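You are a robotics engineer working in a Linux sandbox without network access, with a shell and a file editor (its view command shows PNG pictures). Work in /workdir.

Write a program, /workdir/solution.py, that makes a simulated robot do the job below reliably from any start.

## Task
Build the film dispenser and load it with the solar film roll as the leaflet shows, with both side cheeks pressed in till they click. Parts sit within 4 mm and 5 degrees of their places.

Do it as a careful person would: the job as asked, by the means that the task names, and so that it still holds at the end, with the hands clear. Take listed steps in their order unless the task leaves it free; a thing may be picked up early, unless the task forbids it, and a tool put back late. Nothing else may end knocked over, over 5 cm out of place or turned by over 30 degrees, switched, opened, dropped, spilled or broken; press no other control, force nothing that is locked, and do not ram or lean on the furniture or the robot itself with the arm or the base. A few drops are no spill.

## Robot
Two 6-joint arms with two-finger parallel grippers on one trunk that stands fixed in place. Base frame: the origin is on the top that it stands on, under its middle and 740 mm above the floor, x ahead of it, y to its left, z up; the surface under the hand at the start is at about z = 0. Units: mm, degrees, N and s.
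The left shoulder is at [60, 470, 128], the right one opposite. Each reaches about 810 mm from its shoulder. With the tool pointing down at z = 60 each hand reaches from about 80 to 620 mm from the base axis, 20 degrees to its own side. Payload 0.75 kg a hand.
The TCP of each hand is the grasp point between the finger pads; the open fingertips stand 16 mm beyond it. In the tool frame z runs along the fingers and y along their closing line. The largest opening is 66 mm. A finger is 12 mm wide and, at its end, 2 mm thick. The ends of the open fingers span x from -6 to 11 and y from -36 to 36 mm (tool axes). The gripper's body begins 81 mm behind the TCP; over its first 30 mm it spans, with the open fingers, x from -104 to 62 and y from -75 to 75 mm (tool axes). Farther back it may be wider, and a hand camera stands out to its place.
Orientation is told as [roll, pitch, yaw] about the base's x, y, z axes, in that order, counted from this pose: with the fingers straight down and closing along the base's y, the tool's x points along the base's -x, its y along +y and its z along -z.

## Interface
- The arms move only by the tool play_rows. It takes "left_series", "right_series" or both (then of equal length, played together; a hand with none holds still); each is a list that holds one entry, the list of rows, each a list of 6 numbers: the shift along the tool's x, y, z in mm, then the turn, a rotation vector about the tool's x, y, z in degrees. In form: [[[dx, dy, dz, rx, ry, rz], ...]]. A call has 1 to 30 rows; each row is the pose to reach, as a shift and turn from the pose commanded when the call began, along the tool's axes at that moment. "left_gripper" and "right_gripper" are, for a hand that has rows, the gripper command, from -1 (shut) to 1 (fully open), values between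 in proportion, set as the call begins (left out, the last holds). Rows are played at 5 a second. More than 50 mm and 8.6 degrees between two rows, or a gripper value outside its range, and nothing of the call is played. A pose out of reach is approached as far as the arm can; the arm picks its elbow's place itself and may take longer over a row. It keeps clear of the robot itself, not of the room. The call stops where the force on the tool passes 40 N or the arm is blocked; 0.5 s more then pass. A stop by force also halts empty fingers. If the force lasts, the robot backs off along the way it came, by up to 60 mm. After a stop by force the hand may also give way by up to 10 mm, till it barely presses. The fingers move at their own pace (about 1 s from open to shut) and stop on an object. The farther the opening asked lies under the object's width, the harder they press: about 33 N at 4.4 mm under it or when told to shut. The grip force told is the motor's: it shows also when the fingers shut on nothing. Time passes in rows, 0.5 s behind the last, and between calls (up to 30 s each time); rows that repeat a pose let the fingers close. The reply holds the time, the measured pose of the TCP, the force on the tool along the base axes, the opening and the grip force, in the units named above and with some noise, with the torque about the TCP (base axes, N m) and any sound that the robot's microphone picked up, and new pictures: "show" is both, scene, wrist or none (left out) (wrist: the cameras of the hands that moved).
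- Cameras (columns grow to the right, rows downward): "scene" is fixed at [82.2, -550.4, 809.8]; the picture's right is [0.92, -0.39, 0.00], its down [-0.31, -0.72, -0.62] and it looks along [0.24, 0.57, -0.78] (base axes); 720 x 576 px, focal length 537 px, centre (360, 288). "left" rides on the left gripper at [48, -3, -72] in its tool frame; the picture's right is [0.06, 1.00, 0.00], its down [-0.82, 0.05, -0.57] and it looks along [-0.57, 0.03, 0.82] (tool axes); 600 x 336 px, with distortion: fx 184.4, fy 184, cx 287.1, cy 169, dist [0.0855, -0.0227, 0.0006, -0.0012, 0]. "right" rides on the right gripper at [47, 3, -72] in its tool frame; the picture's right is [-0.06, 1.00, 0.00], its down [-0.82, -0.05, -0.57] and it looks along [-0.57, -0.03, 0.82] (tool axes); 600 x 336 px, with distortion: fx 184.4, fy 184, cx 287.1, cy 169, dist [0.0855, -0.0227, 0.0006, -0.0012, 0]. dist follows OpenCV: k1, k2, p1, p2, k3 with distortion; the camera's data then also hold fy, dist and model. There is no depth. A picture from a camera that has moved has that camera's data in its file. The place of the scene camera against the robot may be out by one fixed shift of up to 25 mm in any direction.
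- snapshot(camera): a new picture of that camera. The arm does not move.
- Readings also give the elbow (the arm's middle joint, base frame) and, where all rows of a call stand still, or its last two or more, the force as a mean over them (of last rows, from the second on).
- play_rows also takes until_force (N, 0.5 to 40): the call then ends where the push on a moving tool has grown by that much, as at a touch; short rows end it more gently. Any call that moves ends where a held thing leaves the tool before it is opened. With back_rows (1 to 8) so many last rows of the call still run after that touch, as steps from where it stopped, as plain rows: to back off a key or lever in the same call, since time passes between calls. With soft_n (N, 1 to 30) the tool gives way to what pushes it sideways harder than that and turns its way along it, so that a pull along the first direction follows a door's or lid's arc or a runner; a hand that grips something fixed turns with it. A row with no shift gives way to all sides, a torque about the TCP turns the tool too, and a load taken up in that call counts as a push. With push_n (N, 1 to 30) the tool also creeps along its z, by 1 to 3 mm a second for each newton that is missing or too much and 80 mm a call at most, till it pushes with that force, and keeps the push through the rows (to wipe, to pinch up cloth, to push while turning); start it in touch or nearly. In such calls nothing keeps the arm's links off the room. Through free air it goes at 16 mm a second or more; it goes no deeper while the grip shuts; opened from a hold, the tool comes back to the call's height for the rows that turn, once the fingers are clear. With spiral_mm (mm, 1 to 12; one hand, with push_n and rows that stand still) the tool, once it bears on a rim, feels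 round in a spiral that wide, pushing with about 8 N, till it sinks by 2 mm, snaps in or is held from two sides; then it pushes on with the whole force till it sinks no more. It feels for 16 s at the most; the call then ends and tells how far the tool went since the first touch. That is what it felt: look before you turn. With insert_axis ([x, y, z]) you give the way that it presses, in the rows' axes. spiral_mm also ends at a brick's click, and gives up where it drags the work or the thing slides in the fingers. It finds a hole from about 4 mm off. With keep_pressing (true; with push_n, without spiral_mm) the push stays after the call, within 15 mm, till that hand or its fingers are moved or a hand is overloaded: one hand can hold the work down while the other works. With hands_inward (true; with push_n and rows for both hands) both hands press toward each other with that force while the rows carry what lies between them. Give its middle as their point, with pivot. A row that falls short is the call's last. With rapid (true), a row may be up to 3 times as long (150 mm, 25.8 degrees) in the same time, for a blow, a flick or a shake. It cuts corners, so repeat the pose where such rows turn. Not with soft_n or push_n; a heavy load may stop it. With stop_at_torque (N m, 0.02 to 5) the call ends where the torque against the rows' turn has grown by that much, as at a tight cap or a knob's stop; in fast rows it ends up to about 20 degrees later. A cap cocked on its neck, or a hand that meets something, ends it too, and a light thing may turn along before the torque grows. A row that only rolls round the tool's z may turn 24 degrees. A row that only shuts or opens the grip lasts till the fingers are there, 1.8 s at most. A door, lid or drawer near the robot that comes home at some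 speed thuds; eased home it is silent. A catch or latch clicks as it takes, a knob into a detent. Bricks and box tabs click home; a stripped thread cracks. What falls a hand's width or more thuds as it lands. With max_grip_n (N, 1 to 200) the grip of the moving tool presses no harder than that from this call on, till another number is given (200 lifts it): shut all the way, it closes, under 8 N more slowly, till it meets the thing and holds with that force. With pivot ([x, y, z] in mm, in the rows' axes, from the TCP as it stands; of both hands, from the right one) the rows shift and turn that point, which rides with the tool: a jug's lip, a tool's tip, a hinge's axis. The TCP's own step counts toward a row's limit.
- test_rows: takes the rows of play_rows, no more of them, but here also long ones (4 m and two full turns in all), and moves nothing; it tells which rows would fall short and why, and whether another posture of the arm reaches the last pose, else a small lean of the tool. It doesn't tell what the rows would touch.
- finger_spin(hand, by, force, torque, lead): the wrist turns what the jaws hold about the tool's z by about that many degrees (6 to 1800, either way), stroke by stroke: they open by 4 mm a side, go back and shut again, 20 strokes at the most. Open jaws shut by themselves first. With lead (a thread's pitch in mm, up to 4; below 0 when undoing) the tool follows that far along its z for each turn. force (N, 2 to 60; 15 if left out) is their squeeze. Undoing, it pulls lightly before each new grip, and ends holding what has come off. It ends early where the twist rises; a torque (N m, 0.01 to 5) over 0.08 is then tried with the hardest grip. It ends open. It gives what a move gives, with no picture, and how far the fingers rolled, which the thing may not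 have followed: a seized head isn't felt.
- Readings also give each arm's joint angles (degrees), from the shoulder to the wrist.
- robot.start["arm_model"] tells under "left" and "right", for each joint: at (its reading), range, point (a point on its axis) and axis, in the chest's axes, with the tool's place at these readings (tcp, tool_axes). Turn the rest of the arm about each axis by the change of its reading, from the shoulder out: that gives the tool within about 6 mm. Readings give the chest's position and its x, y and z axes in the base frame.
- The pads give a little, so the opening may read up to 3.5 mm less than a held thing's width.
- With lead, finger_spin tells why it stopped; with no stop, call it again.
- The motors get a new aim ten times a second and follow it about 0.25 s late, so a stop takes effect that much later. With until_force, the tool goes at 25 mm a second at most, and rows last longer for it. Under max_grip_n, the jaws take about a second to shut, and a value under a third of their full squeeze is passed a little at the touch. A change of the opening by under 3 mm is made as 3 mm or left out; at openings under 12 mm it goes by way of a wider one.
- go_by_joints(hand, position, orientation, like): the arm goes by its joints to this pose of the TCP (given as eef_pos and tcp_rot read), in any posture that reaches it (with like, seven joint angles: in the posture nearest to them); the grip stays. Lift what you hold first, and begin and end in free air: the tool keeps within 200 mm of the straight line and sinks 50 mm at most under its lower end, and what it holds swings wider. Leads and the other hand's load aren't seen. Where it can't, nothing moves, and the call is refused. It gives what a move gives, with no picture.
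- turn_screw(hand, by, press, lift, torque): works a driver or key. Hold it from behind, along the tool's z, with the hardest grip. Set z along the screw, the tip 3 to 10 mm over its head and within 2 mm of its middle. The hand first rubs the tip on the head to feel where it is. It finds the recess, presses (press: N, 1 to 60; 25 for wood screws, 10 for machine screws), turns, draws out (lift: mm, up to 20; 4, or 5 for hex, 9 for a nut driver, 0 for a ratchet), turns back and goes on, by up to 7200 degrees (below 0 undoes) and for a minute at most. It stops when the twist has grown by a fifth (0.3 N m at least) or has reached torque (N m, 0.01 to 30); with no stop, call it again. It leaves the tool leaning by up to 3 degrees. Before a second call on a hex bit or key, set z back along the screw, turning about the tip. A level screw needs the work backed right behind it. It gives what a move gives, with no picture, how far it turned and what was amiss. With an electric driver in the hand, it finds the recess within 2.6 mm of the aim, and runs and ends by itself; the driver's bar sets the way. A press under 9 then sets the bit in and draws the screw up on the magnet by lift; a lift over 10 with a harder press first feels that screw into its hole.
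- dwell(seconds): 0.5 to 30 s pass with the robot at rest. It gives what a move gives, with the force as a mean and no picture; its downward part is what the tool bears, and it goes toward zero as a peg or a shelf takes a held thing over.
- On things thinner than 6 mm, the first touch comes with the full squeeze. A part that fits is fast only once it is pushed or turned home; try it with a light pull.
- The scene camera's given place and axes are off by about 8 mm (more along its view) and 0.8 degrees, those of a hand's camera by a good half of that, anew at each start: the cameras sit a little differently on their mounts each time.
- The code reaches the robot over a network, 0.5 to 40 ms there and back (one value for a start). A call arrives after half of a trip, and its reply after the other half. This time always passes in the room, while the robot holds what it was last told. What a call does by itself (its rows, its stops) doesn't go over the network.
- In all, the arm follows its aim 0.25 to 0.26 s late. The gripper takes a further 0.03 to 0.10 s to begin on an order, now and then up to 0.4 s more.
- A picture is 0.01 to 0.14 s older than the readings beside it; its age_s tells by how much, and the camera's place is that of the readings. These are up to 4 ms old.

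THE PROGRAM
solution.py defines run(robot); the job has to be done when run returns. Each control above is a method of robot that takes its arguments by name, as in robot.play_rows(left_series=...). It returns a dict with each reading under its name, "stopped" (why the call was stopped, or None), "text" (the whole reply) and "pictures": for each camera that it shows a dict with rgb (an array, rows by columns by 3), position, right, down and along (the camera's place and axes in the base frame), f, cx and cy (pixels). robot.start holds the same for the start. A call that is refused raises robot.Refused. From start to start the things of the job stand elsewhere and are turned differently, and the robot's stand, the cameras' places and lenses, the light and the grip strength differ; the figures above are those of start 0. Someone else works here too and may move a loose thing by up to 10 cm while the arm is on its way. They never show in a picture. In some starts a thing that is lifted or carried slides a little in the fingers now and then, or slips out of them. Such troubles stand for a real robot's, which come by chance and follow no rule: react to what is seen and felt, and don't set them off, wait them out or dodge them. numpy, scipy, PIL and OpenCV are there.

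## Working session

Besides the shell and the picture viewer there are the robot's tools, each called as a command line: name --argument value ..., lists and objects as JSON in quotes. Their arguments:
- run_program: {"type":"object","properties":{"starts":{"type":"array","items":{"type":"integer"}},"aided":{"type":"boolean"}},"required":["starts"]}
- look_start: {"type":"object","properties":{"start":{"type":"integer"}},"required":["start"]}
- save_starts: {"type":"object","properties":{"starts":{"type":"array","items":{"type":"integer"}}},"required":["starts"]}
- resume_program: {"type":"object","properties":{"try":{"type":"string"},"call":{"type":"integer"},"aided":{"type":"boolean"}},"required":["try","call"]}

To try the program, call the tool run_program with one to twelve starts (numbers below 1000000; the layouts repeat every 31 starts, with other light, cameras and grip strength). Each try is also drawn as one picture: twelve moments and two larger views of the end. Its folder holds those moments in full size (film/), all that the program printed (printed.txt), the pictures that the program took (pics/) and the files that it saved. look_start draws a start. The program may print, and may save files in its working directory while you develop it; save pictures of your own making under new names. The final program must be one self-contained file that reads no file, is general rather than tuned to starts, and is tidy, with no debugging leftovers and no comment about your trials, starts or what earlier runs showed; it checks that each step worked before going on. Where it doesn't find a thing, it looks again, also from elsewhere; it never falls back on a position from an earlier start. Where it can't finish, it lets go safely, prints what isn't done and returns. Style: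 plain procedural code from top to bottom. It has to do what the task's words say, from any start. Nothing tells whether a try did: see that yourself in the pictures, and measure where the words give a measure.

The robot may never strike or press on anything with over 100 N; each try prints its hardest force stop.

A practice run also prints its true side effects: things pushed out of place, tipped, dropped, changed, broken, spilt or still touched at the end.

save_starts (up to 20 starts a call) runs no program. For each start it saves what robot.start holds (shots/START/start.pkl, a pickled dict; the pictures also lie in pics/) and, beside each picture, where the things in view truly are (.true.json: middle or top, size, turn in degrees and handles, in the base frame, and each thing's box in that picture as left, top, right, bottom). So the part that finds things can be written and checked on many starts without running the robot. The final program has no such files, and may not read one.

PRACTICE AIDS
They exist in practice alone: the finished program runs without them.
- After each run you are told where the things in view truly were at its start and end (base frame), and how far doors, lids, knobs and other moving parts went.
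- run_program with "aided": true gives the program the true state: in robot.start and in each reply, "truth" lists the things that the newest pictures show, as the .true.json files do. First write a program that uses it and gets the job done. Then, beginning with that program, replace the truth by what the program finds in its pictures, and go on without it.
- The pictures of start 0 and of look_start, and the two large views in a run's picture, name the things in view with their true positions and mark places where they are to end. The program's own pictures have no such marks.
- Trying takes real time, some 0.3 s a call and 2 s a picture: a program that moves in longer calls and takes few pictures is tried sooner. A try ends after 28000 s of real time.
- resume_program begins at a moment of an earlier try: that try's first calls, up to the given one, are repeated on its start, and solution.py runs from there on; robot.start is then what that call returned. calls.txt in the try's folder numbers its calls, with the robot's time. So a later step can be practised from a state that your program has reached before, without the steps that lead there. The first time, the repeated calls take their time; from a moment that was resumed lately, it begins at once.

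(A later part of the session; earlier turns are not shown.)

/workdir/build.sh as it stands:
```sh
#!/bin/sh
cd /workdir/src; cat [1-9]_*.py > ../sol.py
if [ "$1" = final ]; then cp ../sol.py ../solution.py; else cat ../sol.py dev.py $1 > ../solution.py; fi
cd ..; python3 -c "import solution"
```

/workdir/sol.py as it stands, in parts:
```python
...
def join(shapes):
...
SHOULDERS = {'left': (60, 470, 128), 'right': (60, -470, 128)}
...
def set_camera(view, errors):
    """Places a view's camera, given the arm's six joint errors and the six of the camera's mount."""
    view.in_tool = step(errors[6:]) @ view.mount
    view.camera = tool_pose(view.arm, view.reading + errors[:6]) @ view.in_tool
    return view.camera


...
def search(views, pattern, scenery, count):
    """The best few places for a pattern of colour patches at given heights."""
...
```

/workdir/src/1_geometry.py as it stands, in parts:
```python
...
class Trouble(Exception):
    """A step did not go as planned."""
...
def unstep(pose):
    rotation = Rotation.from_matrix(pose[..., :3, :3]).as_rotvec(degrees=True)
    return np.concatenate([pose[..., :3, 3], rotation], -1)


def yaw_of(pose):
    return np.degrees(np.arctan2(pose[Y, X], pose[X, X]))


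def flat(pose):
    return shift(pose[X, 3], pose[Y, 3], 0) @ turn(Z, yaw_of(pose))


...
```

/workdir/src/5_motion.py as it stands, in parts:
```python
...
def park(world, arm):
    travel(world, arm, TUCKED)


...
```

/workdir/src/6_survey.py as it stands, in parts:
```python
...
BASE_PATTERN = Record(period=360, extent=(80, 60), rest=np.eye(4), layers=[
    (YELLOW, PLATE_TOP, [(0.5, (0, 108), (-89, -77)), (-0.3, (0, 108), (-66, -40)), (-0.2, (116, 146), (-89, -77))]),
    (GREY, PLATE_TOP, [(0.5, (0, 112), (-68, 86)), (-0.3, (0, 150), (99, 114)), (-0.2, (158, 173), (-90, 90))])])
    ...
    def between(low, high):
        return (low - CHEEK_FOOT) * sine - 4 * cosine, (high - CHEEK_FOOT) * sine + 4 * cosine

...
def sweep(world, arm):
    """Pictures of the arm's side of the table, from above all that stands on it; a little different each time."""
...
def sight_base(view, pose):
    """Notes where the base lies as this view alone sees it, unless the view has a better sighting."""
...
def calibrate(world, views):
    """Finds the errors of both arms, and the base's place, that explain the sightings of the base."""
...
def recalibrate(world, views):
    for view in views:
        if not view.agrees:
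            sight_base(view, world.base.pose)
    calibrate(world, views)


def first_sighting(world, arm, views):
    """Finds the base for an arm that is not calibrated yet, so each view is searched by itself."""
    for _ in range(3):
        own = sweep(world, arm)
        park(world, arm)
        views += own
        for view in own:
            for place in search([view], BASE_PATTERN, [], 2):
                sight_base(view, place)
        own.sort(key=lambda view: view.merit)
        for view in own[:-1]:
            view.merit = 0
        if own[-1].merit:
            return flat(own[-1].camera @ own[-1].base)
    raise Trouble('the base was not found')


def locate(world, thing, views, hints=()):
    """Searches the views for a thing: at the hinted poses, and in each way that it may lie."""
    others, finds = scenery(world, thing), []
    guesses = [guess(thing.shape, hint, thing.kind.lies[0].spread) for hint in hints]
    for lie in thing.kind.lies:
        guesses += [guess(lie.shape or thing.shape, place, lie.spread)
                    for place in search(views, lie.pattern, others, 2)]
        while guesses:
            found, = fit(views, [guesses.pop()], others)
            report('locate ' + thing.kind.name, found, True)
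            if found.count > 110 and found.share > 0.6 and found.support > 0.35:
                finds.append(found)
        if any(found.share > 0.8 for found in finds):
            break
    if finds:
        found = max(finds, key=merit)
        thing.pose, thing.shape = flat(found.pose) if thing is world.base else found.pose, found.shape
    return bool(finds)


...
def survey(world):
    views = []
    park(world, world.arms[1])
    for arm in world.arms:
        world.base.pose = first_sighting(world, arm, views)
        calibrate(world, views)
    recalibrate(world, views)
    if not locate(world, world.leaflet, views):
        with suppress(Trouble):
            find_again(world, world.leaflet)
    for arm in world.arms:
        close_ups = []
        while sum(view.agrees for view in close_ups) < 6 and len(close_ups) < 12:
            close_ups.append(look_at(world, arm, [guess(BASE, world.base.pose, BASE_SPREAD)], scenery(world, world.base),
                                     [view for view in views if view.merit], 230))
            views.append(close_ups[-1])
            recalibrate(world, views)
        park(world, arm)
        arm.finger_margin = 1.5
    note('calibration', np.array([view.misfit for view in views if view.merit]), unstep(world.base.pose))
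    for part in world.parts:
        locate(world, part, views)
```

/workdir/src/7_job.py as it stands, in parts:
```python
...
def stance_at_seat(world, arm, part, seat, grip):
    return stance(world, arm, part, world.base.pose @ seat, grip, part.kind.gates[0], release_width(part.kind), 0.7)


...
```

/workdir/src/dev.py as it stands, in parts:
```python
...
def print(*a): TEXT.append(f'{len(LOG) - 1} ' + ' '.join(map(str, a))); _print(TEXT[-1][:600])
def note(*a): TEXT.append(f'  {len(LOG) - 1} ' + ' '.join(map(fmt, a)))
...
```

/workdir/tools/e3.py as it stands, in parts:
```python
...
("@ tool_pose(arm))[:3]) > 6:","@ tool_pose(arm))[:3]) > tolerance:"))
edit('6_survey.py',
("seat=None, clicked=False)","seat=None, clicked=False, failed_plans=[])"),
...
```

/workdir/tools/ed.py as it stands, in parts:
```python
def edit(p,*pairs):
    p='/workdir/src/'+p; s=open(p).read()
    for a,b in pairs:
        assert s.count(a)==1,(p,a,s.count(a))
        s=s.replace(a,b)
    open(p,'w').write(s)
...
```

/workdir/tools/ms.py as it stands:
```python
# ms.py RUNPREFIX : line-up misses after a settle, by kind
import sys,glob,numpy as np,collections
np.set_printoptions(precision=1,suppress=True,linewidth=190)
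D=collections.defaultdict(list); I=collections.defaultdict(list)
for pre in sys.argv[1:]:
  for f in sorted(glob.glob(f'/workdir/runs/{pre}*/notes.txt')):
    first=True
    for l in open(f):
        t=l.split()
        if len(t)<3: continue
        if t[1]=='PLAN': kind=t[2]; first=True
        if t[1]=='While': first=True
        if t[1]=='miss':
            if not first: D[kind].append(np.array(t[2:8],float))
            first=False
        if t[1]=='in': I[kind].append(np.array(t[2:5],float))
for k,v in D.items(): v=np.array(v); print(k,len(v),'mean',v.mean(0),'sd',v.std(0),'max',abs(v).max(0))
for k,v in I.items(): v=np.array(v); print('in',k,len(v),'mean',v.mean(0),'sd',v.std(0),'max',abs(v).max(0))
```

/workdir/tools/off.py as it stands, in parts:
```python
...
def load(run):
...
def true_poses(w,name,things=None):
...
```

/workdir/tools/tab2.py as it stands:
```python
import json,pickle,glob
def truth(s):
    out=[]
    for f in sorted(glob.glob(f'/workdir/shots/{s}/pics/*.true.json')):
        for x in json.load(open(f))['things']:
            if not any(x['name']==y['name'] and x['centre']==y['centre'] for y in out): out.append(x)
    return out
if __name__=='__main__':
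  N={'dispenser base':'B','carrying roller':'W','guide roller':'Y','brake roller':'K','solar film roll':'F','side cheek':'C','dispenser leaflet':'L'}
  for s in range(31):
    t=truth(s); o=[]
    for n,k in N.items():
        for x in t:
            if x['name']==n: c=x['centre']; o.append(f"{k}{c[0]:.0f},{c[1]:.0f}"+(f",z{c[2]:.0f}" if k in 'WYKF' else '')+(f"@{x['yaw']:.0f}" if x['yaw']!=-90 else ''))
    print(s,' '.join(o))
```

```bash
cd /workdir; cat src/7_job.py src/9_run.py src/dev.py; ls runs | tail -40; cat tools/off.py
```

```text
# ---------------------------------------------------------------- choosing how to hold a part

BACK_OFF = 70  # from a part, before it is taken and after it is let go


def toppled(kind, pose):
    return not kind.round and pose[Z, Z] < 0.75


def is_spare(kind, seat):
    return any(seat is spare for spare in kind.spares)


def backed_off(kind, pose, distance):
    """A rod is approached along the z of its frame, which may be rolled; a cheek straight from above."""
    return pose @ shift(0, 0, distance) if kind.round else shift(0, 0, distance) @ pose


def stance(world, arm, part, pose, grip, rise, width, roll_cost):
    """The easiest way for an arm to hold a part at a pose, and to raise it or to leave it there."""
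    rolls = np.arange(-48, 49, 6) if part.kind.round else [0]
    flips, rolls = np.array(list(product((0, 180), rolls))).T
    turns = turn(Z, flips) @ turn(X, rolls)
    tools = pose @ turns @ inv(grip)
    postures = joints_for(arm, np.array([tools, shift(0, 0, rise / 2) @ tools, shift(0, 0, rise) @ tools,
                                         *[backed_off(part.kind, pose @ turns, BACK_OFF * k) @ inv(grip)
                                           for k in (0.4, 1)]]))
    room = joint_room(postures).min(0)
    fits = np.flatnonzero((room > 0) & (abs(postures - postures[0]).max((0, 2)) < 60))
    if not len(fits):
        return None
    floor = min(0, pose[Z, 3] - part.kind.width / 2) - 2
    gaps = clearance(world, arm, postures[:, fits], part, width, floor, loaded=False).min(0)
    costs = roll_cost * abs(rolls[fits]) + 2 * np.maximum(9 - room[fits], 0) + 8 * np.maximum(4 - gaps, 0)
    costs[gaps < -2] = np.inf
    best = fits[costs.argmin()]
    return Record(turn=turns[best], postures=postures[:, best], cost=costs.min()) if costs.min() < np.inf else None


def approach_width(kind):
    return min(OPEN, kind.width + 12)


def release_width(kind):
    return min(OPEN, kind.width + 8)


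def stance_at_seat(world, arm, part, seat, grip):
    return stance(world, arm, part, world.base.pose @ seat, grip, part.kind.gates[0], release_width(part.kind), 0.7)


def plan_carry(world, part, source, seat):
    """The arm and the grip that serve best both at the source and at the seat."""
    kind, best = part.kind, Record(cost=np.inf)
    pinch, grips = kind.pinch, [(0.7 * abs(lean) + 0.8 * max(-lean, 0) + 0.5 * abs(along), lean, along)
                                for lean, along in product(range(-20, kind.lean + 1, 5), kind.slides)]
    if toppled(kind, source):  # the fingertips alone can hold it, and not firmly enough for pressing it in
        pinch, grips = 12, [(abs(lean - 72), lean, 0) for lean in range(55, 126, 5) if is_spare(kind, seat)]
    for (cost, lean, along), arm in product(sorted(grips), world.arms):
        if cost > best.cost:
            break
        cost += sum(14 * (along == old.along) + 8 * (abs(lean - old.lean) < 8)
                    for old in part.failed_plans if old.arm is arm)
        grip = inv(shift(along, 0, 0) @ turn(Y, 180 - lean) @ shift(0, 0, -pinch))
        take = stance(world, arm, part, source, grip, BACK_OFF, approach_width(kind), 2.0)
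        leave = take and stance_at_seat(world, arm, part, seat, grip)
        if leave and cost + take.cost + leave.cost < best.cost:
            best = Record(arm=arm, part=part, seat=seat, lean=lean, along=along, grip=grip, take=take,
                          cost=cost + take.cost + leave.cost)
    return best


def plans_for(world, part, seat):
    """The direct carry, and unless that is easy, those by way of a spare place on the base."""
    plans = [plan_carry(world, part, part.pose, seat)]
    if plans[0].cost > part.kind.detour + 20:
        for spare in part.kind.spares:
            onward = plan_carry(world, part, world.base.pose @ spare, seat).cost
            if toppled(part.kind, spare):  # the last resort is to lay it down in some other way
                onward = world.random.uniform(300, 400)
            plans.append(plan_carry(world, part, part.pose, spare))
            plans[-1].cost += part.kind.detour + onward
    if norm((part.pose - world.base.pose)[:2, 3]) < 150:  # what lies on the base is in the way, so it goes first
        for plan in plans:
            plan.cost -= 1000
    return plans


def choose_plan(world, kind, seat):
    parts = [part for part in world.parts if part.kind is kind and part.pose is not None]
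    plans = [plan for part in parts for plan in plans_for(world, part, seat)]
    plan = min(plans, key=lambda plan: plan.cost)
    if plan.cost == np.inf:
        for part in parts:
            lose(part)
        raise Trouble(f'no hand can bring the {kind.name} to its seat')
    return plan


# ---------------------------------------------------------------- taking a part

def holds(arm, kind):
    return abs(arm.width - kind.width + 2) < 4.5


def apart(part, pose, other):
    """How far the part would stick out of one pose if it lay at the other."""
    here, there = (apply(each, part.kind.balls[:, :3]) for each in (pose, other))
    return norm(here[:, None] - there, axis=2).min(1).max()


def check_place(world, arm, part):
    """Corrects the pose of a part that is about to be taken, as far as the hand's camera shows it."""
    views, others = [look(world, arm)], scenery(world, part)
    spread = (2, 8, 8, 2, 1.5, 1.5) if toppled(part.kind, part.pose) else part.kind.spread_at_rest
    found, = fit(views, [guess(part.shape, part.pose, spread)], others, (24, 16, 10, 6, 3, 3), views[0])
    report('above', found)
    ends_in_doubt = part.kind.round and found.support < 0.6 and len(part.failed_plans) < 4
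    if (found.blank > 0.25 * found.count + 5 or apart(part, found.pose, part.pose) > 22
            or ends_in_doubt and slid_by(views, found, others)):
        raise Trouble(f'the {part.kind.name} is not where it was')
    if found.count >= 25 and found.share > 0.45:
        part.pose = found.pose


def take(world, plan):
    arm, part, kind = plan.arm, plan.part, plan.part.kind

    def over_part(height):
        return backed_off(kind, part.pose @ plan.take.turn, height) @ inv(plan.grip)

    part.failed_plans.append(plan)
    travel(world, arm, plan.take.postures[-1])
    try:
        settle(world, arm, over_part(BACK_OFF), 2)
        check_place(world, arm, part)
        set_fingers(world, arm, approach_width(kind))
        settle(world, arm, over_part(42), 1.2)
        check_place(world, arm, part)
        approach(world, arm, over_part(0), 8.5)
        check_place(world, arm, part)
        set_fingers(world, arm, 0)
        note('shut', arm.width, unstep(plan.grip @ inv(part.pose @ plan.take.turn) @ tool_pose(arm)))
        if not holds(arm, kind):
            raise Trouble(f'the fingers missed the {kind.name}')
    except Trouble:
        lose(part)
        raise
    part.failed_plans.pop()
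    offset = unstep(inv(plan.grip) @ inv(tool_pose(arm)) @ part.pose @ plan.take.turn) * (1, 0, 1, 0, 1, 0)
    arm.load, arm.grip, arm.source, part.shape = part, plan.grip @ step(offset), tool_pose(arm), kind.shape
    arm.goal, arm.setbacks = plan.seat, 0
    slide(world, arm, shift(0, 0, BACK_OFF) @ tool_pose(arm), 10)


def let_go(world, arm):
    part, arm.load = arm.load, None
    set_fingers(world, arm, release_width(part.kind))
    slide(world, arm, backed_off(part.kind, part.pose, BACK_OFF) @ inv(arm.grip), 10)
    set_fingers(world, arm, OPEN)


def put_back(world, arm):
    """Lays the held part down where it was taken from."""
    part = arm.load
    travel(world, arm, joints_for(arm, shift(0, 0, BACK_OFF) @ arm.source))
    with suppress(Trouble):
        approach(world, arm, arm.source)
    let_go(world, arm)
    lose(part)


# ---------------------------------------------------------------- putting a part into its seat

def sight(world, arm, part, pose, spread):
    """Both hands look at a part and the base. Gives their poses as this arm would have to reach for them."""
    views = [look(world, each) for each in (arm, other_arm(world, arm))]
    found, base = firm_fit(world, views, [guess(part.shape, pose, spread),
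                                          guess(world.base.shape, world.base.pose, BASE_SPREAD)],
                           scenery(world, part, world.base))
    report('part', found)
    report('base', base)
    if not borne_out(base):
        lose(world.base)
        raise Trouble('the base is not where it was')
    world.base.pose = flat(base.pose)
    return found, base.pose


def line_up(world, arm, seat, way, gate, spread, slack):
    """Brings the held part to a gate over its seat. Gives the tool's pose for the seat itself."""
    part = arm.load
    for _ in range(4):
        found, base = sight(world, arm, part, part.pose, spread)
        if not borne_out(found):
            raise Trouble(f'the {part.kind.name} cannot be made out in the hand')
        arm.grip = inv(tool_pose(arm)) @ found.pose
        over = base @ gate @ seat @ way
        miss = unstep(inv(over) @ found.pose)
        note('miss', miss)
        faults = [*miss[:2], miss[5], norm(miss[3 + part.kind.round:5])]
        if norm(np.divide(faults, part.kind.play)) < slack and abs(miss[Z]) < 3 * slack:
            break
        settle(world, arm, over @ inv(arm.grip), 0.4, 8)
    return base @ seat @ way @ inv(arm.grip)


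def enter_channel(world, arm, home):
    """The channel is hardly longer than the cheek. So one corner goes in first and finds the end wall."""
    def tool_for(along, over_wall, tilt):
        corner = shift(0, -75, -CHEEK_FOOT)
        cheek = shift(0, along, END_WALL_TOP - PLATE_TOP + over_wall) @ corner @ turn(X, tilt) @ inv(corner)
        return home @ arm.grip @ cheek @ inv(arm.grip)

    settle(world, arm, tool_for(3, 6, 4), 0.7, 6)
    note('enter', unstep(inv(tool_for(3, 6, 4) @ arm.grip) @ tool_pose(arm) @ arm.grip))
    for pose in tool_for(3, -7, 4), tool_for(-2.5, -7, 4), tool_for(-2.5, -7, 0), shift(0, 0, -1) @ home:
        approach(world, arm, pose)
        note('enter', unstep(inv(pose @ arm.grip) @ tool_pose(arm) @ arm.grip))


def enter_notches(world, arm, home):
    """A roller is hardly shorter than the gap between the cheeks. So one end goes in first and finds its cheek."""
    middle = shift(0, 0, (home @ arm.grip)[Z, 3]) @ flat(home @ arm.grip)
    for along, height, tilt in (3, 29, 0), (3, 24, -3), (-3, 24, -3), (-3, 14, 0), (0, -1, 0):
        approach(world, arm, middle @ shift(along, 0, height) @ turn(Y, tilt) @ inv(middle) @ home)
        note('entry', unstep(inv(middle) @ tool_pose(arm) @ inv(home) @ middle))


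def press_home(world, arm, home):
    """Presses a cheek down, harder and harder, until it clicks."""
    q = joints_for(arm, home)
    middle, half = friction_band(arm, q)
    for force in (6, 12, 18, 24, 30, 35):
        if 'snap' not in world.heard:
            give = give_under(arm, q, (0, 0, -force))
            aim = q - arm.errors[:6] + middle + give + np.clip(give, -half, half)
            play(world, arm, [*np.linspace(arm.aim, aim, 4)[1:], aim, aim, aim])
            note('press', force, unstep(inv(home @ arm.grip) @ tool_pose(arm) @ arm.grip), world.heard)
    play(world, arm, list(np.linspace(arm.aim, at_rest(arm), 5)[1:]))
    if 'snap' not in world.heard:
        raise Trouble('the side cheek did not click')
    arm.load.clicked = True


def put_in(world, arm, seat):
    part, kind = arm.load, arm.load.kind
    leave = stance_at_seat(world, arm, part, seat, arm.grip)
    if not leave:
        raise Trouble(f'the {arm.name} hand cannot bring the {kind.name} to its seat')
    travel(world, arm, leave.postures[2])
    arm.claims = list(leave.postures)
    targets = [guess(kind.shape, world.base.pose @ shift(0, 0, gate) @ seat, kind.spread_in_hand) for gate in kind.gates]
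    look_at(world, other_arm(world, arm), targets + [guess(world.base.shape, world.base.pose, BASE_SPREAD)],
            scenery(world, part, world.base))
    arm.claims = []
    wide_of_towers = np.clip((seat[Y, 3] - CHANNEL_Y) / 4, -6, 6)
    home = line_up(world, arm, seat, leave.turn, shift(0, wide_of_towers, kind.gates[0]), kind.spread_in_hand, 1.8)
    approach(world, arm, shift(0, 0, kind.gates[1]) @ home)
    home = line_up(world, arm, seat, leave.turn, shift(0, 0, kind.gates[1]), (2, *kind.spread_in_hand[1:]), 1)
    world.heard = ''
    if kind is FILM:
        approach(world, arm, shift(0, 0, 9) @ home)
        note('down', (tool_pose(arm) - home)[:3, 3], world.heard)
        settle(world, arm, shift(0, 0, 9) @ home, 0.8)
        note('down', (tool_pose(arm) - home)[:3, 3], world.heard)
        approach(world, arm, shift(0, 0, -1) @ home)
        note('in', (tool_pose(arm) - home)[:3, 3], world.heard)
    elif kind.round:
        enter_notches(world, arm, home)
        note('in', (tool_pose(arm) - home)[:3, 3], world.heard)
    elif is_spare(kind, seat):
        approach(world, arm, shift(0, 0, -3) @ home)
    else:
        enter_channel(world, arm, home)
        press_home(world, arm, home)
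    let_go(world, arm)
    lose(part)
    found, base = sight(world, arm, part, world.base.pose @ seat, (1.5, 4, 4, ROUND if kind.round else 2, 2, 2))
    note('seated', unstep(inv(base @ seat) @ found.pose))
    part.pose = world.base.pose @ inv(base) @ found.pose
    if not borne_out(found) or not sits_in(world, part, seat):
        lose(part)
        raise Trouble(f'the {kind.name} was not seen to sit in its seat')


def sits_in(world, part, seat):
    return apart(part, part.pose, world.base.pose @ seat) < 7


# ---------------------------------------------------------------- the job

ATTEMPTS = 12


def withdraw(world):
    """Takes both hands clear of the work, with whatever they still hold."""
    for arm in sorted(world.arms, key=lambda arm: -tool_pose(arm)[Z, 3]):
        arm.claims = []
        if arm.load and not holds(arm, arm.load.kind):
            lose(arm.load)
            arm.load = None
        if not arm.load and arm.width < OPEN - 3:
            set_fingers(world, arm, arm.width + 8)
        tool = tool_pose(arm)
        if tool[Z, 3] < 170 and (arm.width < OPEN - 3 or clearance(world, arm, arm.q, floor=LOW_FLOOR) < 20):
            clear = shift(0, 0, 175 - tool[Z, 3]) @ tool if arm.load else tool @ shift(0, 0, -BACK_OFF)
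            path = straight_path(arm, tool, clear, 10)
            path = path[np.minimum.accumulate(joint_room(path)) > min(-2, joint_room(arm.q))]
            if len(path):
                follow(world, arm, path)
        if not arm.load and arm.width < OPEN - 3:
            set_fingers(world, arm, OPEN)
        if route(world, arm, TUCKED) is not None:  # else the other hand has to go first
            park(world, arm)
    for arm in world.arms:
        park(world, arm)


def install(world, kind, seat):
    """Brings a part of the kind into the seat, beginning anew after each mishap."""
    parts = [part for part in world.parts if part.kind is kind and part.seat is None]
    for _ in range(ATTEMPTS):
        try:
            withdraw(world)
            world.floor = HIGH_FLOOR
            if world.base.pose is None:
                find_again(world, world.base)
            for part in parts:
                if part.pose is None:
                    find_again(world, part, seat)
            world.floor = LOW_FLOOR
            for part in parts:
                if sits_in(world, part, seat) and (kind.round or part.clicked):
                    part.pose, part.seat = None, seat
                    world.base.shape = join([world.base.shape, placed(kind.shape, seat)])
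                    return
            arm = next((arm for arm in world.arms if arm.load), None)
            if arm:
                arm.setbacks += 1
            if arm and arm.setbacks > 2 and kind.round:
                put_back(world, arm)
                continue
            if not arm:
                plan = choose_plan(world, kind, seat)
                note_plan(plan)
                arm = plan.arm
                take(world, plan)
            put_in(world, arm, arm.goal)
        except Trouble as trouble:
            print(f'While fitting the {kind.name}: {trouble}.')
    raise Trouble(f'the {kind.name} could not be fitted')


def run(robot):
    world = new_world(robot)
    try:
        survey(world)
        for kind, seats in STEPS:
            supply = [part.pose[:3, 3] for part in world.parts if part.kind is kind and part.pose is not None]
            shoulder = SHOULDERS['right' if supply and supply[0][Y] < 0 else 'left']
            for seat in sorted(seats, key=lambda seat: -norm((world.base.pose @ seat)[:3, 3] - shoulder)):
                install(world, kind, seat)
        print('The dispenser is built and loaded.')
    except Trouble as trouble:
        left_over = ', '.join(part.kind.name for part in world.parts if part.seat is None)
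        print(f'Giving up, because {trouble}. Not fitted: {left_over}.')
        for arm in world.arms:
            with suppress(Trouble):
                withdraw(world)
                if arm.load:
                    put_back(world, arm)
        with suppress(Trouble):
            withdraw(world)


# ================= DEV HARNESS (not part of the final program)
import pickle, time, traceback
np.set_printoptions(precision=2, suppress=True, linewidth=170)
LOG = []
class Spy:
    def __init__(self, robot): self.r = robot; self.start = robot.start; self.Refused = robot.Refused; LOG.append(('start', {}, robot.start, time.process_time()))
    def __getattr__(self, name):
        f = getattr(self.r, name)
        def call(**kw):
            reply = f(**kw); LOG.append((name, kw, reply, time.process_time())); return reply
        return call
_run = run
def fmt(x): return ' '.join(f'{v:.1f}' for v in np.ravel(x)) if isinstance(x, np.ndarray) else str(x)
TEXT = []
_print = print
def print(*a): TEXT.append(f'{len(LOG) - 1} ' + ' '.join(map(str, a))); _print(TEXT[-1][:600])
def note(*a): TEXT.append(f'  {len(LOG) - 1} ' + ' '.join(map(fmt, a)))
def report(tag, f, absolute=False):
    if f is None: return note(tag, None)
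    note(tag, unstep(f.pose) if absolute else f.change, f'n{f.count} b{f.blank} sh{f.share:.2f} sup{f.support:.2f} sd', f.spread[:3])
def note_plan(p):
    note('PLAN', p.part.kind.name, p.arm.name, round(p.cost), 'lean/slide/roll', p.lean, p.along, int(round(np.degrees(np.arcsin(p.take.turn[2, 1])))), 'SPARE' * is_spare(p.part.kind, p.seat))
WORLD = []; NOTES = {}
_new_world = new_world
def new_world(robot):
    WORLD.append(_new_world(robot)); return WORLD[0]
_taken_view = taken_view
def taken_view(world, arm, picture):
    import sys
    f = sys._getframe(1); names = []
    while f and len(names) < 6: names.append(f.f_code.co_name); f = f.f_back
    NOTES[len(LOG) - 1] = dict(where=names, poses=[t.pose for t in world.things], seats=[p.seat for p in world.parts], stand=[p.shape is CHEEK_IN_STAND for p in world.parts],
        loads=[(next(i for i, p in enumerate(world.parts) if p is a.load), a.grip) if a.load else None for a in world.arms])
    return _taken_view(world, arm, picture)
def run(robot):
    t = time.process_time()
    try: _run(Spy(robot))
    except Exception: note(traceback.format_exc()); print('FAILED', traceback.format_exc()[-250:])
    finally:
        print('calls', len(LOG), 'pictures', sum(len(x[2].get('pictures', {})) for x in LOG), 'cpu', round(time.process_time() - t), 'time', LOG[-1][2].get('time'))
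        open('notes.txt', 'w').write('\n'.join(TEXT) + '\n')
        pickle.dump((LOG, NOTES, [(a.errors, a.tint) for a in WORLD[0].arms]), open('log.pkl', 'wb'))
018_start24
018_start25
019_start15
019_start22
019_start26
019_start27
019_start28
019_start29
020_start33
020_start43
020_start46
020_start52
020_start53
020_start54
020_start55
020_start56
020_start57
020_start58
020_start59
020_start60
021_start61
021_start62
021_start63
021_start64
021_start65
021_start66
021_start67
021_start68
021_start69
021_start70
021_start71
021_start72
022_start73
022_start74
022_start75
022_start76
022_start77
022_start78
022_start79
022_start80
import sys,pickle,glob,time; sys.path[:0]=['/workdir','/workdir/tools']
import sol; from sol import *
sol.note=sol.report=sol.note_plan=lambda *a:None
from tab2 import truth
np.set_printoptions(precision=2,suppress=True,linewidth=190)
def load(run):
    if '_' not in run: run=sorted(glob.glob(f'/workdir/runs/*_start{run}'))[-1].split('/')[-1]
    D=pickle.load(open(f'/workdir/runs/{run}/log.pkl','rb'))
    L,N,E=D if isinstance(D,tuple) else (D,{},None)
    w=new_world(Record(start=L[0][2])); w.log=L; w.notes=N; w.truth=truth(int(run.split('start')[1])%31); V=[]
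    if E is None:
        import re; t=open(f'/workdir/runs/{run}/printed.txt').read().split('\n'); E=[(np.array(x.strip('[] ').split(),float),None) for x in t[3:5]]
    for a,(e,t) in zip(w.arms,E): a.errors=e; a.tint=t; a.finger_margin=1.5
    for i,(name,kw,r,_) in enumerate(L[1:],1):
        read(w,r)
        for a in w.arms:
            if a.name in r.get('pictures',{}): v=taken_view(w,a,r['pictures'][a.name]); v.rgb=r['pictures'][a.name]['rgb']; v.call=i; v.note=N.get(i); v.truth=r.get('truth'); V.append(v)
    for a in w.arms:
        if a.tint is None and any(v.arm is a for v in V):
            a.tint=table_tint([v.image for v in V if v.arm is a][:5])
            for v in V:
                if v.arm is a: v.colours=relative_colours(v.image,a.tint)
    return w,V
def restore(w,v):
    for t,p in zip(w.things,v.note['poses']): t.pose=p
    for p,s,k in zip(w.parts,v.note['seats'],v.note['stand']): p.seat=s; p.shape=CHEEK_IN_STAND if k else p.kind.shape
    w.base.shape=join([without_long_rims(BASE)]+[placed(p.kind.shape,p.seat) for p in w.parts if p.seat is not None])
def by_call(V,*calls): return [next(v for v in V if v.call==c) for c in calls]
def true_poses(w,name,things=None):
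    out=[]
    for t in things or w.truth:
        if name in t['name']:
            c=list(t['centre'])
            if name in('base','leaflet'): c[2]=0
            if 'cheek' in name: c[2]+=CHEEK_FOOT-60
            out.append(shift(*c)@turn(Z,t['yaw']))
    return out
def draw(v,items,sc=1.5,scen=(),gamma=.8,label=''):
    im=cv2.resize((255*(v.rgb[...,::-1]/255.)**gamma).astype('uint8'),None,fx=sc,fy=sc,interpolation=cv2.INTER_CUBIC)
    for it in items:
        e=outline(v,it[0],it[1],it[2] if len(it)>2 else scen)
        if not len(e.pixels): continue
        r,q,_=match_edges(v,e,3)
        for u,n,a,b in zip(e.pixels,e.normals,r,q):
            cv2.circle(im,tuple(np.round(((u+.5)*sc-.5)*16).astype(int)),int(9*sc),(0,255,0) if b>.25 and abs(a)<1.2 else (0,160,255) if b>.25 else (0,0,255),-1,cv2.LINE_AA,4)
    cv2.putText(im,f'{v.call} {v.arm.name[0]} {label}',(4,14),0,.5,(0,0,255)); return im
def mosaic(ims,cols,f='/workdir/view/c.png'):
    ims=list(ims)
    while len(ims)%cols: ims.append(np.zeros_like(ims[0]))
    cv2.imwrite(f,np.vstack([np.hstack(ims[i:i+cols]) for i in range(0,len(ims),cols)]))
def ortho(V,h=10):
    P=np.dstack([TABLE_GRID,np.full(TABLE_GRID.shape[:2],h)]); tot=0; wt=0
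    for v in V:
        s=apply(inv(v.camera),P); px=project(v.lens,s); k=((s[...,2]>40)&in_picture(px,2)&(sample(v.depth,px/4)>s[...,2]))*1e5*(v.camera[2,3])/norm(s,axis=-1).clip(200)**3
        tot=tot+k[...,None]*sample(v.image,px); wt=wt+k
    return (tot/(wt[...,None]+.05)).clip(0,255).astype('uint8')[...,::-1].transpose(1,0,2)[::-1,::-1].copy()
```

```bash
cd /workdir/tools; cat > e_.py <<'EOF'
from ed import *
between('6_survey.py','def first_sighting','def locate','''def find_base(world):
    """Sweeps the table. The arms are not calibrated yet, so each view is searched by itself."""
    views = []
    while len(views) < 30 and not any(view.merit > 70 for view in views):
        for arm in world.arms:
            for view in sweep(world, arm):
                for place in search([view], BASE_PATTERN, [], 2):
                    sight_base(view, place)
                views.append(view)
            park(world, arm)
    sighted = sorted([view for view in views if view.merit], key=lambda view: -view.merit)
    if not sighted:
        raise Trouble('the base was not found')
    world.base.pose = flat(sighted[0].camera @ sighted[0].base)
    unsighted = list(SHOULDERS)
    for view in sighted:  # to begin with, each arm goes by its best sighting that roughly bears this out
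        miss = unstep(inv(world.base.pose) @ view.camera @ view.base)
        if view.arm.name in unsighted and norm(miss[:3]) < 90 and norm(miss[3:]) < 20:
            unsighted.remove(view.arm.name)
        else:
            view.merit = 0
    return views


''')
edit('6_survey.py',('''    views = []
    park(world, world.arms[1])
    for arm in world.arms:
        world.base.pose = first_sighting(world, arm, views)
        calibrate(world, views)
    recalibrate''','''    park(world, world.arms[1])
    views = find_base(world)
    calibrate(world, views)
    recalibrate'''))
EOF
cat ed.py; python3 e_.py; cd ..; ./build.sh; cat > tools/t17.py <<'EOF'
# t17.py RUN.. : replays the survey's calibration offline
from off import *
for run in sys.argv[1:]:
    w,V=load(run); t0=time.process_time()
    sv=lambda v: v.note and any(k in v.note['where'] for k in('survey','first_sighting','find_base'))
    old=[v.note['poses'][0] for v in V if v.note and not sv(v) and v.note['poses'][0] is not None][0]
    V=[v for v in V if sv(v) and 'find_again' not in v.note['where']]
    for a in w.arms: a.errors=np.zeros(12); a.finger_margin=5
    for v in V: set_camera(v,v.arm.errors)
    sol.park=lambda *a:None
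    S={a.name:[v for v in V if v.arm is a and 'sweep' in v.note['where']] for a in w.arms}
    n=[0]
    def sw(w,a):
        n[0]+=1; return [Record(**vars(v)) for v in S[a.name][:5]] if n[0]>2 else S[a.name][:5]
    sol.sweep=sw
    views=find_base(w); m=[round(v.merit) for v in views if v.merit]; calibrate(w,views)
    recalibrate(w,views)
    for v in V:
        if 'look_at' in v.note['where']: set_camera(v,v.arm.errors); views.append(v); recalibrate(w,views)
    T=true_poses(w,'base')[0]
    print(run,n[0],m,'old',(old-T)[:2,3].round(),'new',(w.base.pose-T)[:2,3].round(),f'{yaw_of(inv(T)@w.base.pose):.1f}',' '.join(f'{v.misfit:.0f}' if v.merit else '-' for v in views),f'{time.process_time()-t0:.0f}s',flush=True)
EOF
cd tools; (./py t17.py $(ls ../runs | grep '^020') > /tmp/a.txt 2>&1 &) ; ./py t17.py $(ls ../runs | grep -E '^02[12]') > /tmp/b.txt 2>&1; cat /tmp/a.txt /tmp/b.txt
```

```text
def edit(p,*pairs):
    p='/workdir/src/'+p; s=open(p).read()
    for a,b in pairs:
        assert s.count(a)==1,(p,a,s.count(a))
        s=s.replace(a,b)
    open(p,'w').write(s)
def between(p,a,b,new):
    p='/workdir/src/'+p; s=open(p).read(); i=s.index(a); j=s.index(b,i) if b else len(s)
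    open(p,'w').write(s[:i]+new+s[j:])
020_start33 2 [69, 172] old [-4. -1.] new [-4. -1.] -0.2 3 3 2 2 2 2 2 1 2 1 2 1 1 2 1 2 2 1 1 1 1 0 13s
020_start43 2 [81, 197] old [ 0. -2.] new [ 0. -2.] 0.2 2 1 2 1 2 - 3 2 3 2 1 1 1 1 1 1 2 2 1 1 2 2 14s
020_start46 2 [104, 198] old [-5. -3.] new [-5. -3.] 0.1 - - - 2 1 1 1 1 1 1 1 1 1 1 1 2 2 1 1 1 1 1 16s
020_start52 2 [64, 177] old [-2. -1.] new [-2. -1.] -0.7 2 - 1 2 1 2 1 0 4 1 3 1 3 3 3 1 1 1 1 1 1 1 14s
020_start53 2 [93, 178] old [-3. -0.] new [-3.  0.] -0.6 - - - 2 1 3 2 1 1 1 1 1 1 1 2 1 1 1 0 1 1 1 16s
020_start54 2 [183] old [ 6. -4.] new [ 4. -4.] 0.4 2 1 1 1 1 - - 2 - 1 1 1 1 2 1 1 1 1 2 1 1 1 18s
020_start55 2 [54, 196] old [5. 3.] new [5. 3.] 0.2 - 3 2 - 2 2 1 1 1 2 1 1 2 1 1 1 1 1 1 1 1 1 16s
020_start56 2 [136, 146] old [-2. -2.] new [-2. -2.] -0.4 1 2 1 1 2 1 2 1 1 1 1 1 1 1 1 1 0 1 1 1 1 2 14s
020_start57 2 [129, 218] old [ 2. -4.] new [ 1. -4.] 0.1 2 2 1 1 2 2 2 1 2 1 1 1 2 1 1 1 1 1 1 1 1 1 14s
020_start58 2 [117, 194] old [-4. -1.] new [-4. -1.] -0.4 3 4 1 2 2 2 2 2 2 1 2 2 2 3 2 1 2 1 1 1 1 1 13s
020_start59 2 [105, 183] old [1. 3.] new [1. 3.] 0.7 - 3 1 2 1 2 2 1 2 1 1 1 1 1 2 3 1 2 1 2 1 1 14s
020_start60 2 [122, 156] old [1. 4.] new [1. 4.] 0.9 - 3 2 3 2 2 2 1 1 1 1 2 2 2 1 3 1 1 1 1 1 2 15s
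021_start61 2 [100, 119] old [2. 0.] new [2. 0.] -0.4 2 2 2 1 - 4 2 2 2 3 1 1 1 1 1 1 1 1 2 3 0 3 15s
021_start62 2 [97, 253] old [-4.  2.] new [-4.  2.] 0.8 1 2 1 1 1 2 2 1 1 1 1 1 2 2 2 1 1 1 1 1 1 2 13s
021_start63 2 [90, 153] old [2. 3.] new [2. 3.] 0.0 1 3 1 - 1 2 2 1 1 2 1 1 1 1 1 1 3 1 1 1 1 1 14s
021_start64 2 [130, 140] old [-3. -2.] new [-3. -2.] -0.2 2 2 2 2 1 2 2 1 1 1 1 1 1 2 2 1 1 1 1 0 1 1 14s
021_start65 2 [205, 194] old [ 6. -3.] new [ 6. -3.] -0.2 - - 1 2 1 - - 1 2 1 1 1 1 1 1 1 1 1 2 1 1 1 15s
021_start66 2 [108, 231] old [-5.  1.] new [-5.  1.] -0.1 1 3 2 1 2 2 2 1 2 1 1 1 1 1 1 1 1 2 1 1 2 1 16s
021_start67 2 [102, 208] old [-2.  3.] new [-2.  3.] 0.4 2 - 1 1 1 3 2 2 2 2 1 1 1 1 1 1 2 2 2 2 2 1 15s
021_start68 2 [89, 219] old [13. -1.] new [13. -1.] -0.4 2 3 1 - 2 2 2 1 1 2 1 1 2 2 1 1 1 1 1 1 1 1 16s
021_start69 2 [140, 265] old [3. 5.] new [3. 4.] 0.3 - - 2 3 4 3 3 2 2 2 2 2 2 2 2 2 3 2 2 2 3 3 15s
021_start70 2 [143, 120] old [-6.  3.] new [-6.  3.] 0.3 3 3 2 2 2 2 2 1 2 1 2 1 2 2 1 1 2 1 1 0 1 1 14s
021_start71 2 [40, 192] old [-8.  4.] new [-3. -1.] -0.8 3 - 2 2 2 2 3 1 2 1 2 1 2 2 2 1 2 2 1 1 2 1 14s
021_start72 2 [158, 192] old [-2.  1.] new [-2.  1.] 0.1 - - 2 3 3 2 2 2 2 1 2 2 3 3 3 1 1 2 1 1 1 1 15s
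022_start73 2 [84, 218] old [3. 0.] new [4. 1.] 0.5 - - 1 2 1 2 1 1 1 1 2 1 1 1 1 2 1 1 1 1 1 1 14s
022_start74 2 [105, 209] old [ 0. -3.] new [ 0. -3.] 0.2 2 2 1 1 2 - 3 2 3 1 1 1 1 1 1 1 2 2 1 1 1 2 14s
022_start75 2 [236, 193] old [4. 1.] new [4. 1.] -0.1 - - 1 2 2 - 2 0 1 1 1 1 1 1 1 1 1 1 1 1 0 1 15s
022_start76 2 [200, 241] old [2. 1.] new [3. 1.] 0.5 - - 2 2 0 - - 0 2 1 1 1 1 1 1 1 1 1 1 1 1 1 16s
022_start77 2 [34, 209] old [-8.  1.] new [-5. -2.] 0.1 - - - 2 2 1 1 0 0 1 0 1 1 1 1 1 1 1 1 1 1 1 18s
022_start78 2 [144, 153] old [7. 1.] new [7. 1.] 0.6 1 - 2 2 2 2 2 2 2 2 1 1 0 1 1 1 3 1 1 1 1 1 20s
022_start79 2 [94, 212] old [ 3. -2.] new [ 3. -2.] -0.5 2 2 1 1 1 2 2 2 2 1 1 1 1 3 2 1 1 0 2 0 1 1 18s
022_start80 2 [95, 170] old [3. 4.] new [3. 4.] 1.2 - 2 1 1 1 - 2 1 1 22 0 1 1 2 1 2 1 2 2 1 1 2 20s
```

```bash
cd /workdir/tools; cat > e_.py <<'EOF'
from ed import *
edit('7_job.py',('''def put_in(world, arm, seat):
    part, kind = arm.load, arm.load.kind
    leave = stance_at_seat(world, arm, part, seat, arm.grip)
    if not leave:
        raise Trouble(f'the {arm.name} hand cannot bring the {kind.name} to its seat')
''','''def place_in_reach(world, arm):
    """The held part's goal, or else a spare place, with the way to hold the part there."""
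    for seat in arm.goal, *arm.load.kind.spares:
        leave = stance_at_seat(world, arm, arm.load, seat, arm.grip)
        if leave:
            return seat, leave
    raise Trouble(f'the {arm.name} hand cannot bring the {arm.load.kind.name} to its seat')


def put_in(world, arm):
    part, kind = arm.load, arm.load.kind
    seat, leave = place_in_reach(world, arm)
'''))
edit('9_run.py',('put_in(world, arm, arm.goal)','put_in(world, arm)'))
EOF
python3 e_.py; cd ..; ./build.sh; cd tools; ./py ms.py 022 | tail -12; ./py ms.py 021 | tail -12
```

```text
side 24 mean [-0.1 -0.3  0.6  0.1  0.1  0. ] sd [0.6 0.6 0.9 0.2 0.2 0.2] max [1.6 1.6 2.6 0.8 0.6 0.4]
carrying 29 mean [-0.1 -0.  -0.   0.   0.   0. ] sd [1.4 1.3 1.5 0.3 0.2 0.3] max [2.9 2.7 3.4 0.6 0.4 1.1]
guide 14 mean [ 0.1  0.3  0.1 -0.  -0.  -0. ] sd [0.9 0.9 1.1 0.1 0.2 0.2] max [1.7 2.3 2.5 0.2 0.4 0.3]
film 10 mean [ 0.1  0.1  0.3 -0.1 -0.  -0.1] sd [0.5 1.3 1.2 0.2 0.3 0.2] max [0.9 3.3 2.  0.4 0.6 0.4]
brake 11 mean [-0.3  0.1 -0.9  0.1  0.1  0. ] sd [0.9 0.6 1.6 0.3 0.2 0.2] max [2.1 1.2 3.8 0.7 0.5 0.3]
in carrying 10 mean [-0.3  0.1  0.6] sd [0.6 0.6 0.6] max [1.5 1.2 1.7]
in guide 5 mean [0.1 0.4 0.5] sd [0.4 0.6 0.5] max [0.7 1.  1. ]
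in film 5 mean [0.3 0.9 1. ] sd [0.4 0.7 0.6] max [1.  1.9 2.1]
in brake 5 mean [-0.1  0.4  0.7] sd [0.4 0.5 1. ] max [0.6 1.2 2.5]
side 58 mean [ 0.   0.1  0.3  0.   0.  -0. ] sd [1.  0.9 1.6 0.2 0.3 0.2] max [2.9 2.9 4.3 0.4 0.7 0.5]
carrying 78 mean [ 0.1 -0.   0.   0.  -0.  -0. ] sd [1.1 1.  2.  0.3 0.2 0.3] max [3.  2.5 5.9 1.  0.7 1. ]
guide 42 mean [ 0.1 -0.2 -0.  -0.   0.  -0. ] sd [0.9 1.1 2.4 0.3 0.3 0.3] max [2.6 3.2 7.2 0.7 0.9 0.8]
film 31 mean [-0.2  0.   0.  -0.   0.1 -0.2] sd [0.9 0.8 2.5 0.2 0.6 0.4] max [2.8 2.  6.5 0.4 1.8 1. ]
brake 41 mean [ 0.2 -0.   0.2 -0.   0.   0.1] sd [1.  1.4 2.3 0.3 1.3 1. ] max [2.7 4.5 7.4 0.7 3.6 2.9]
in carrying 24 mean [-0.  -0.1  1.1] sd [0.5 0.7 0.8] max [1.2 2.  4. ]
in guide 13 mean [-0.2 -0.   0.8] sd [0.8 0.6 0.9] max [1.4 1.2 3.6]
in film 12 mean [0.1 0.7 1.2] sd [0.7 0.9 0.9] max [1.3 2.  2.5]
in brake 12 mean [-0.3 -0.1  1.9] sd [1.1 0.8 1.4] max [3.1 1.6 3.7]
```

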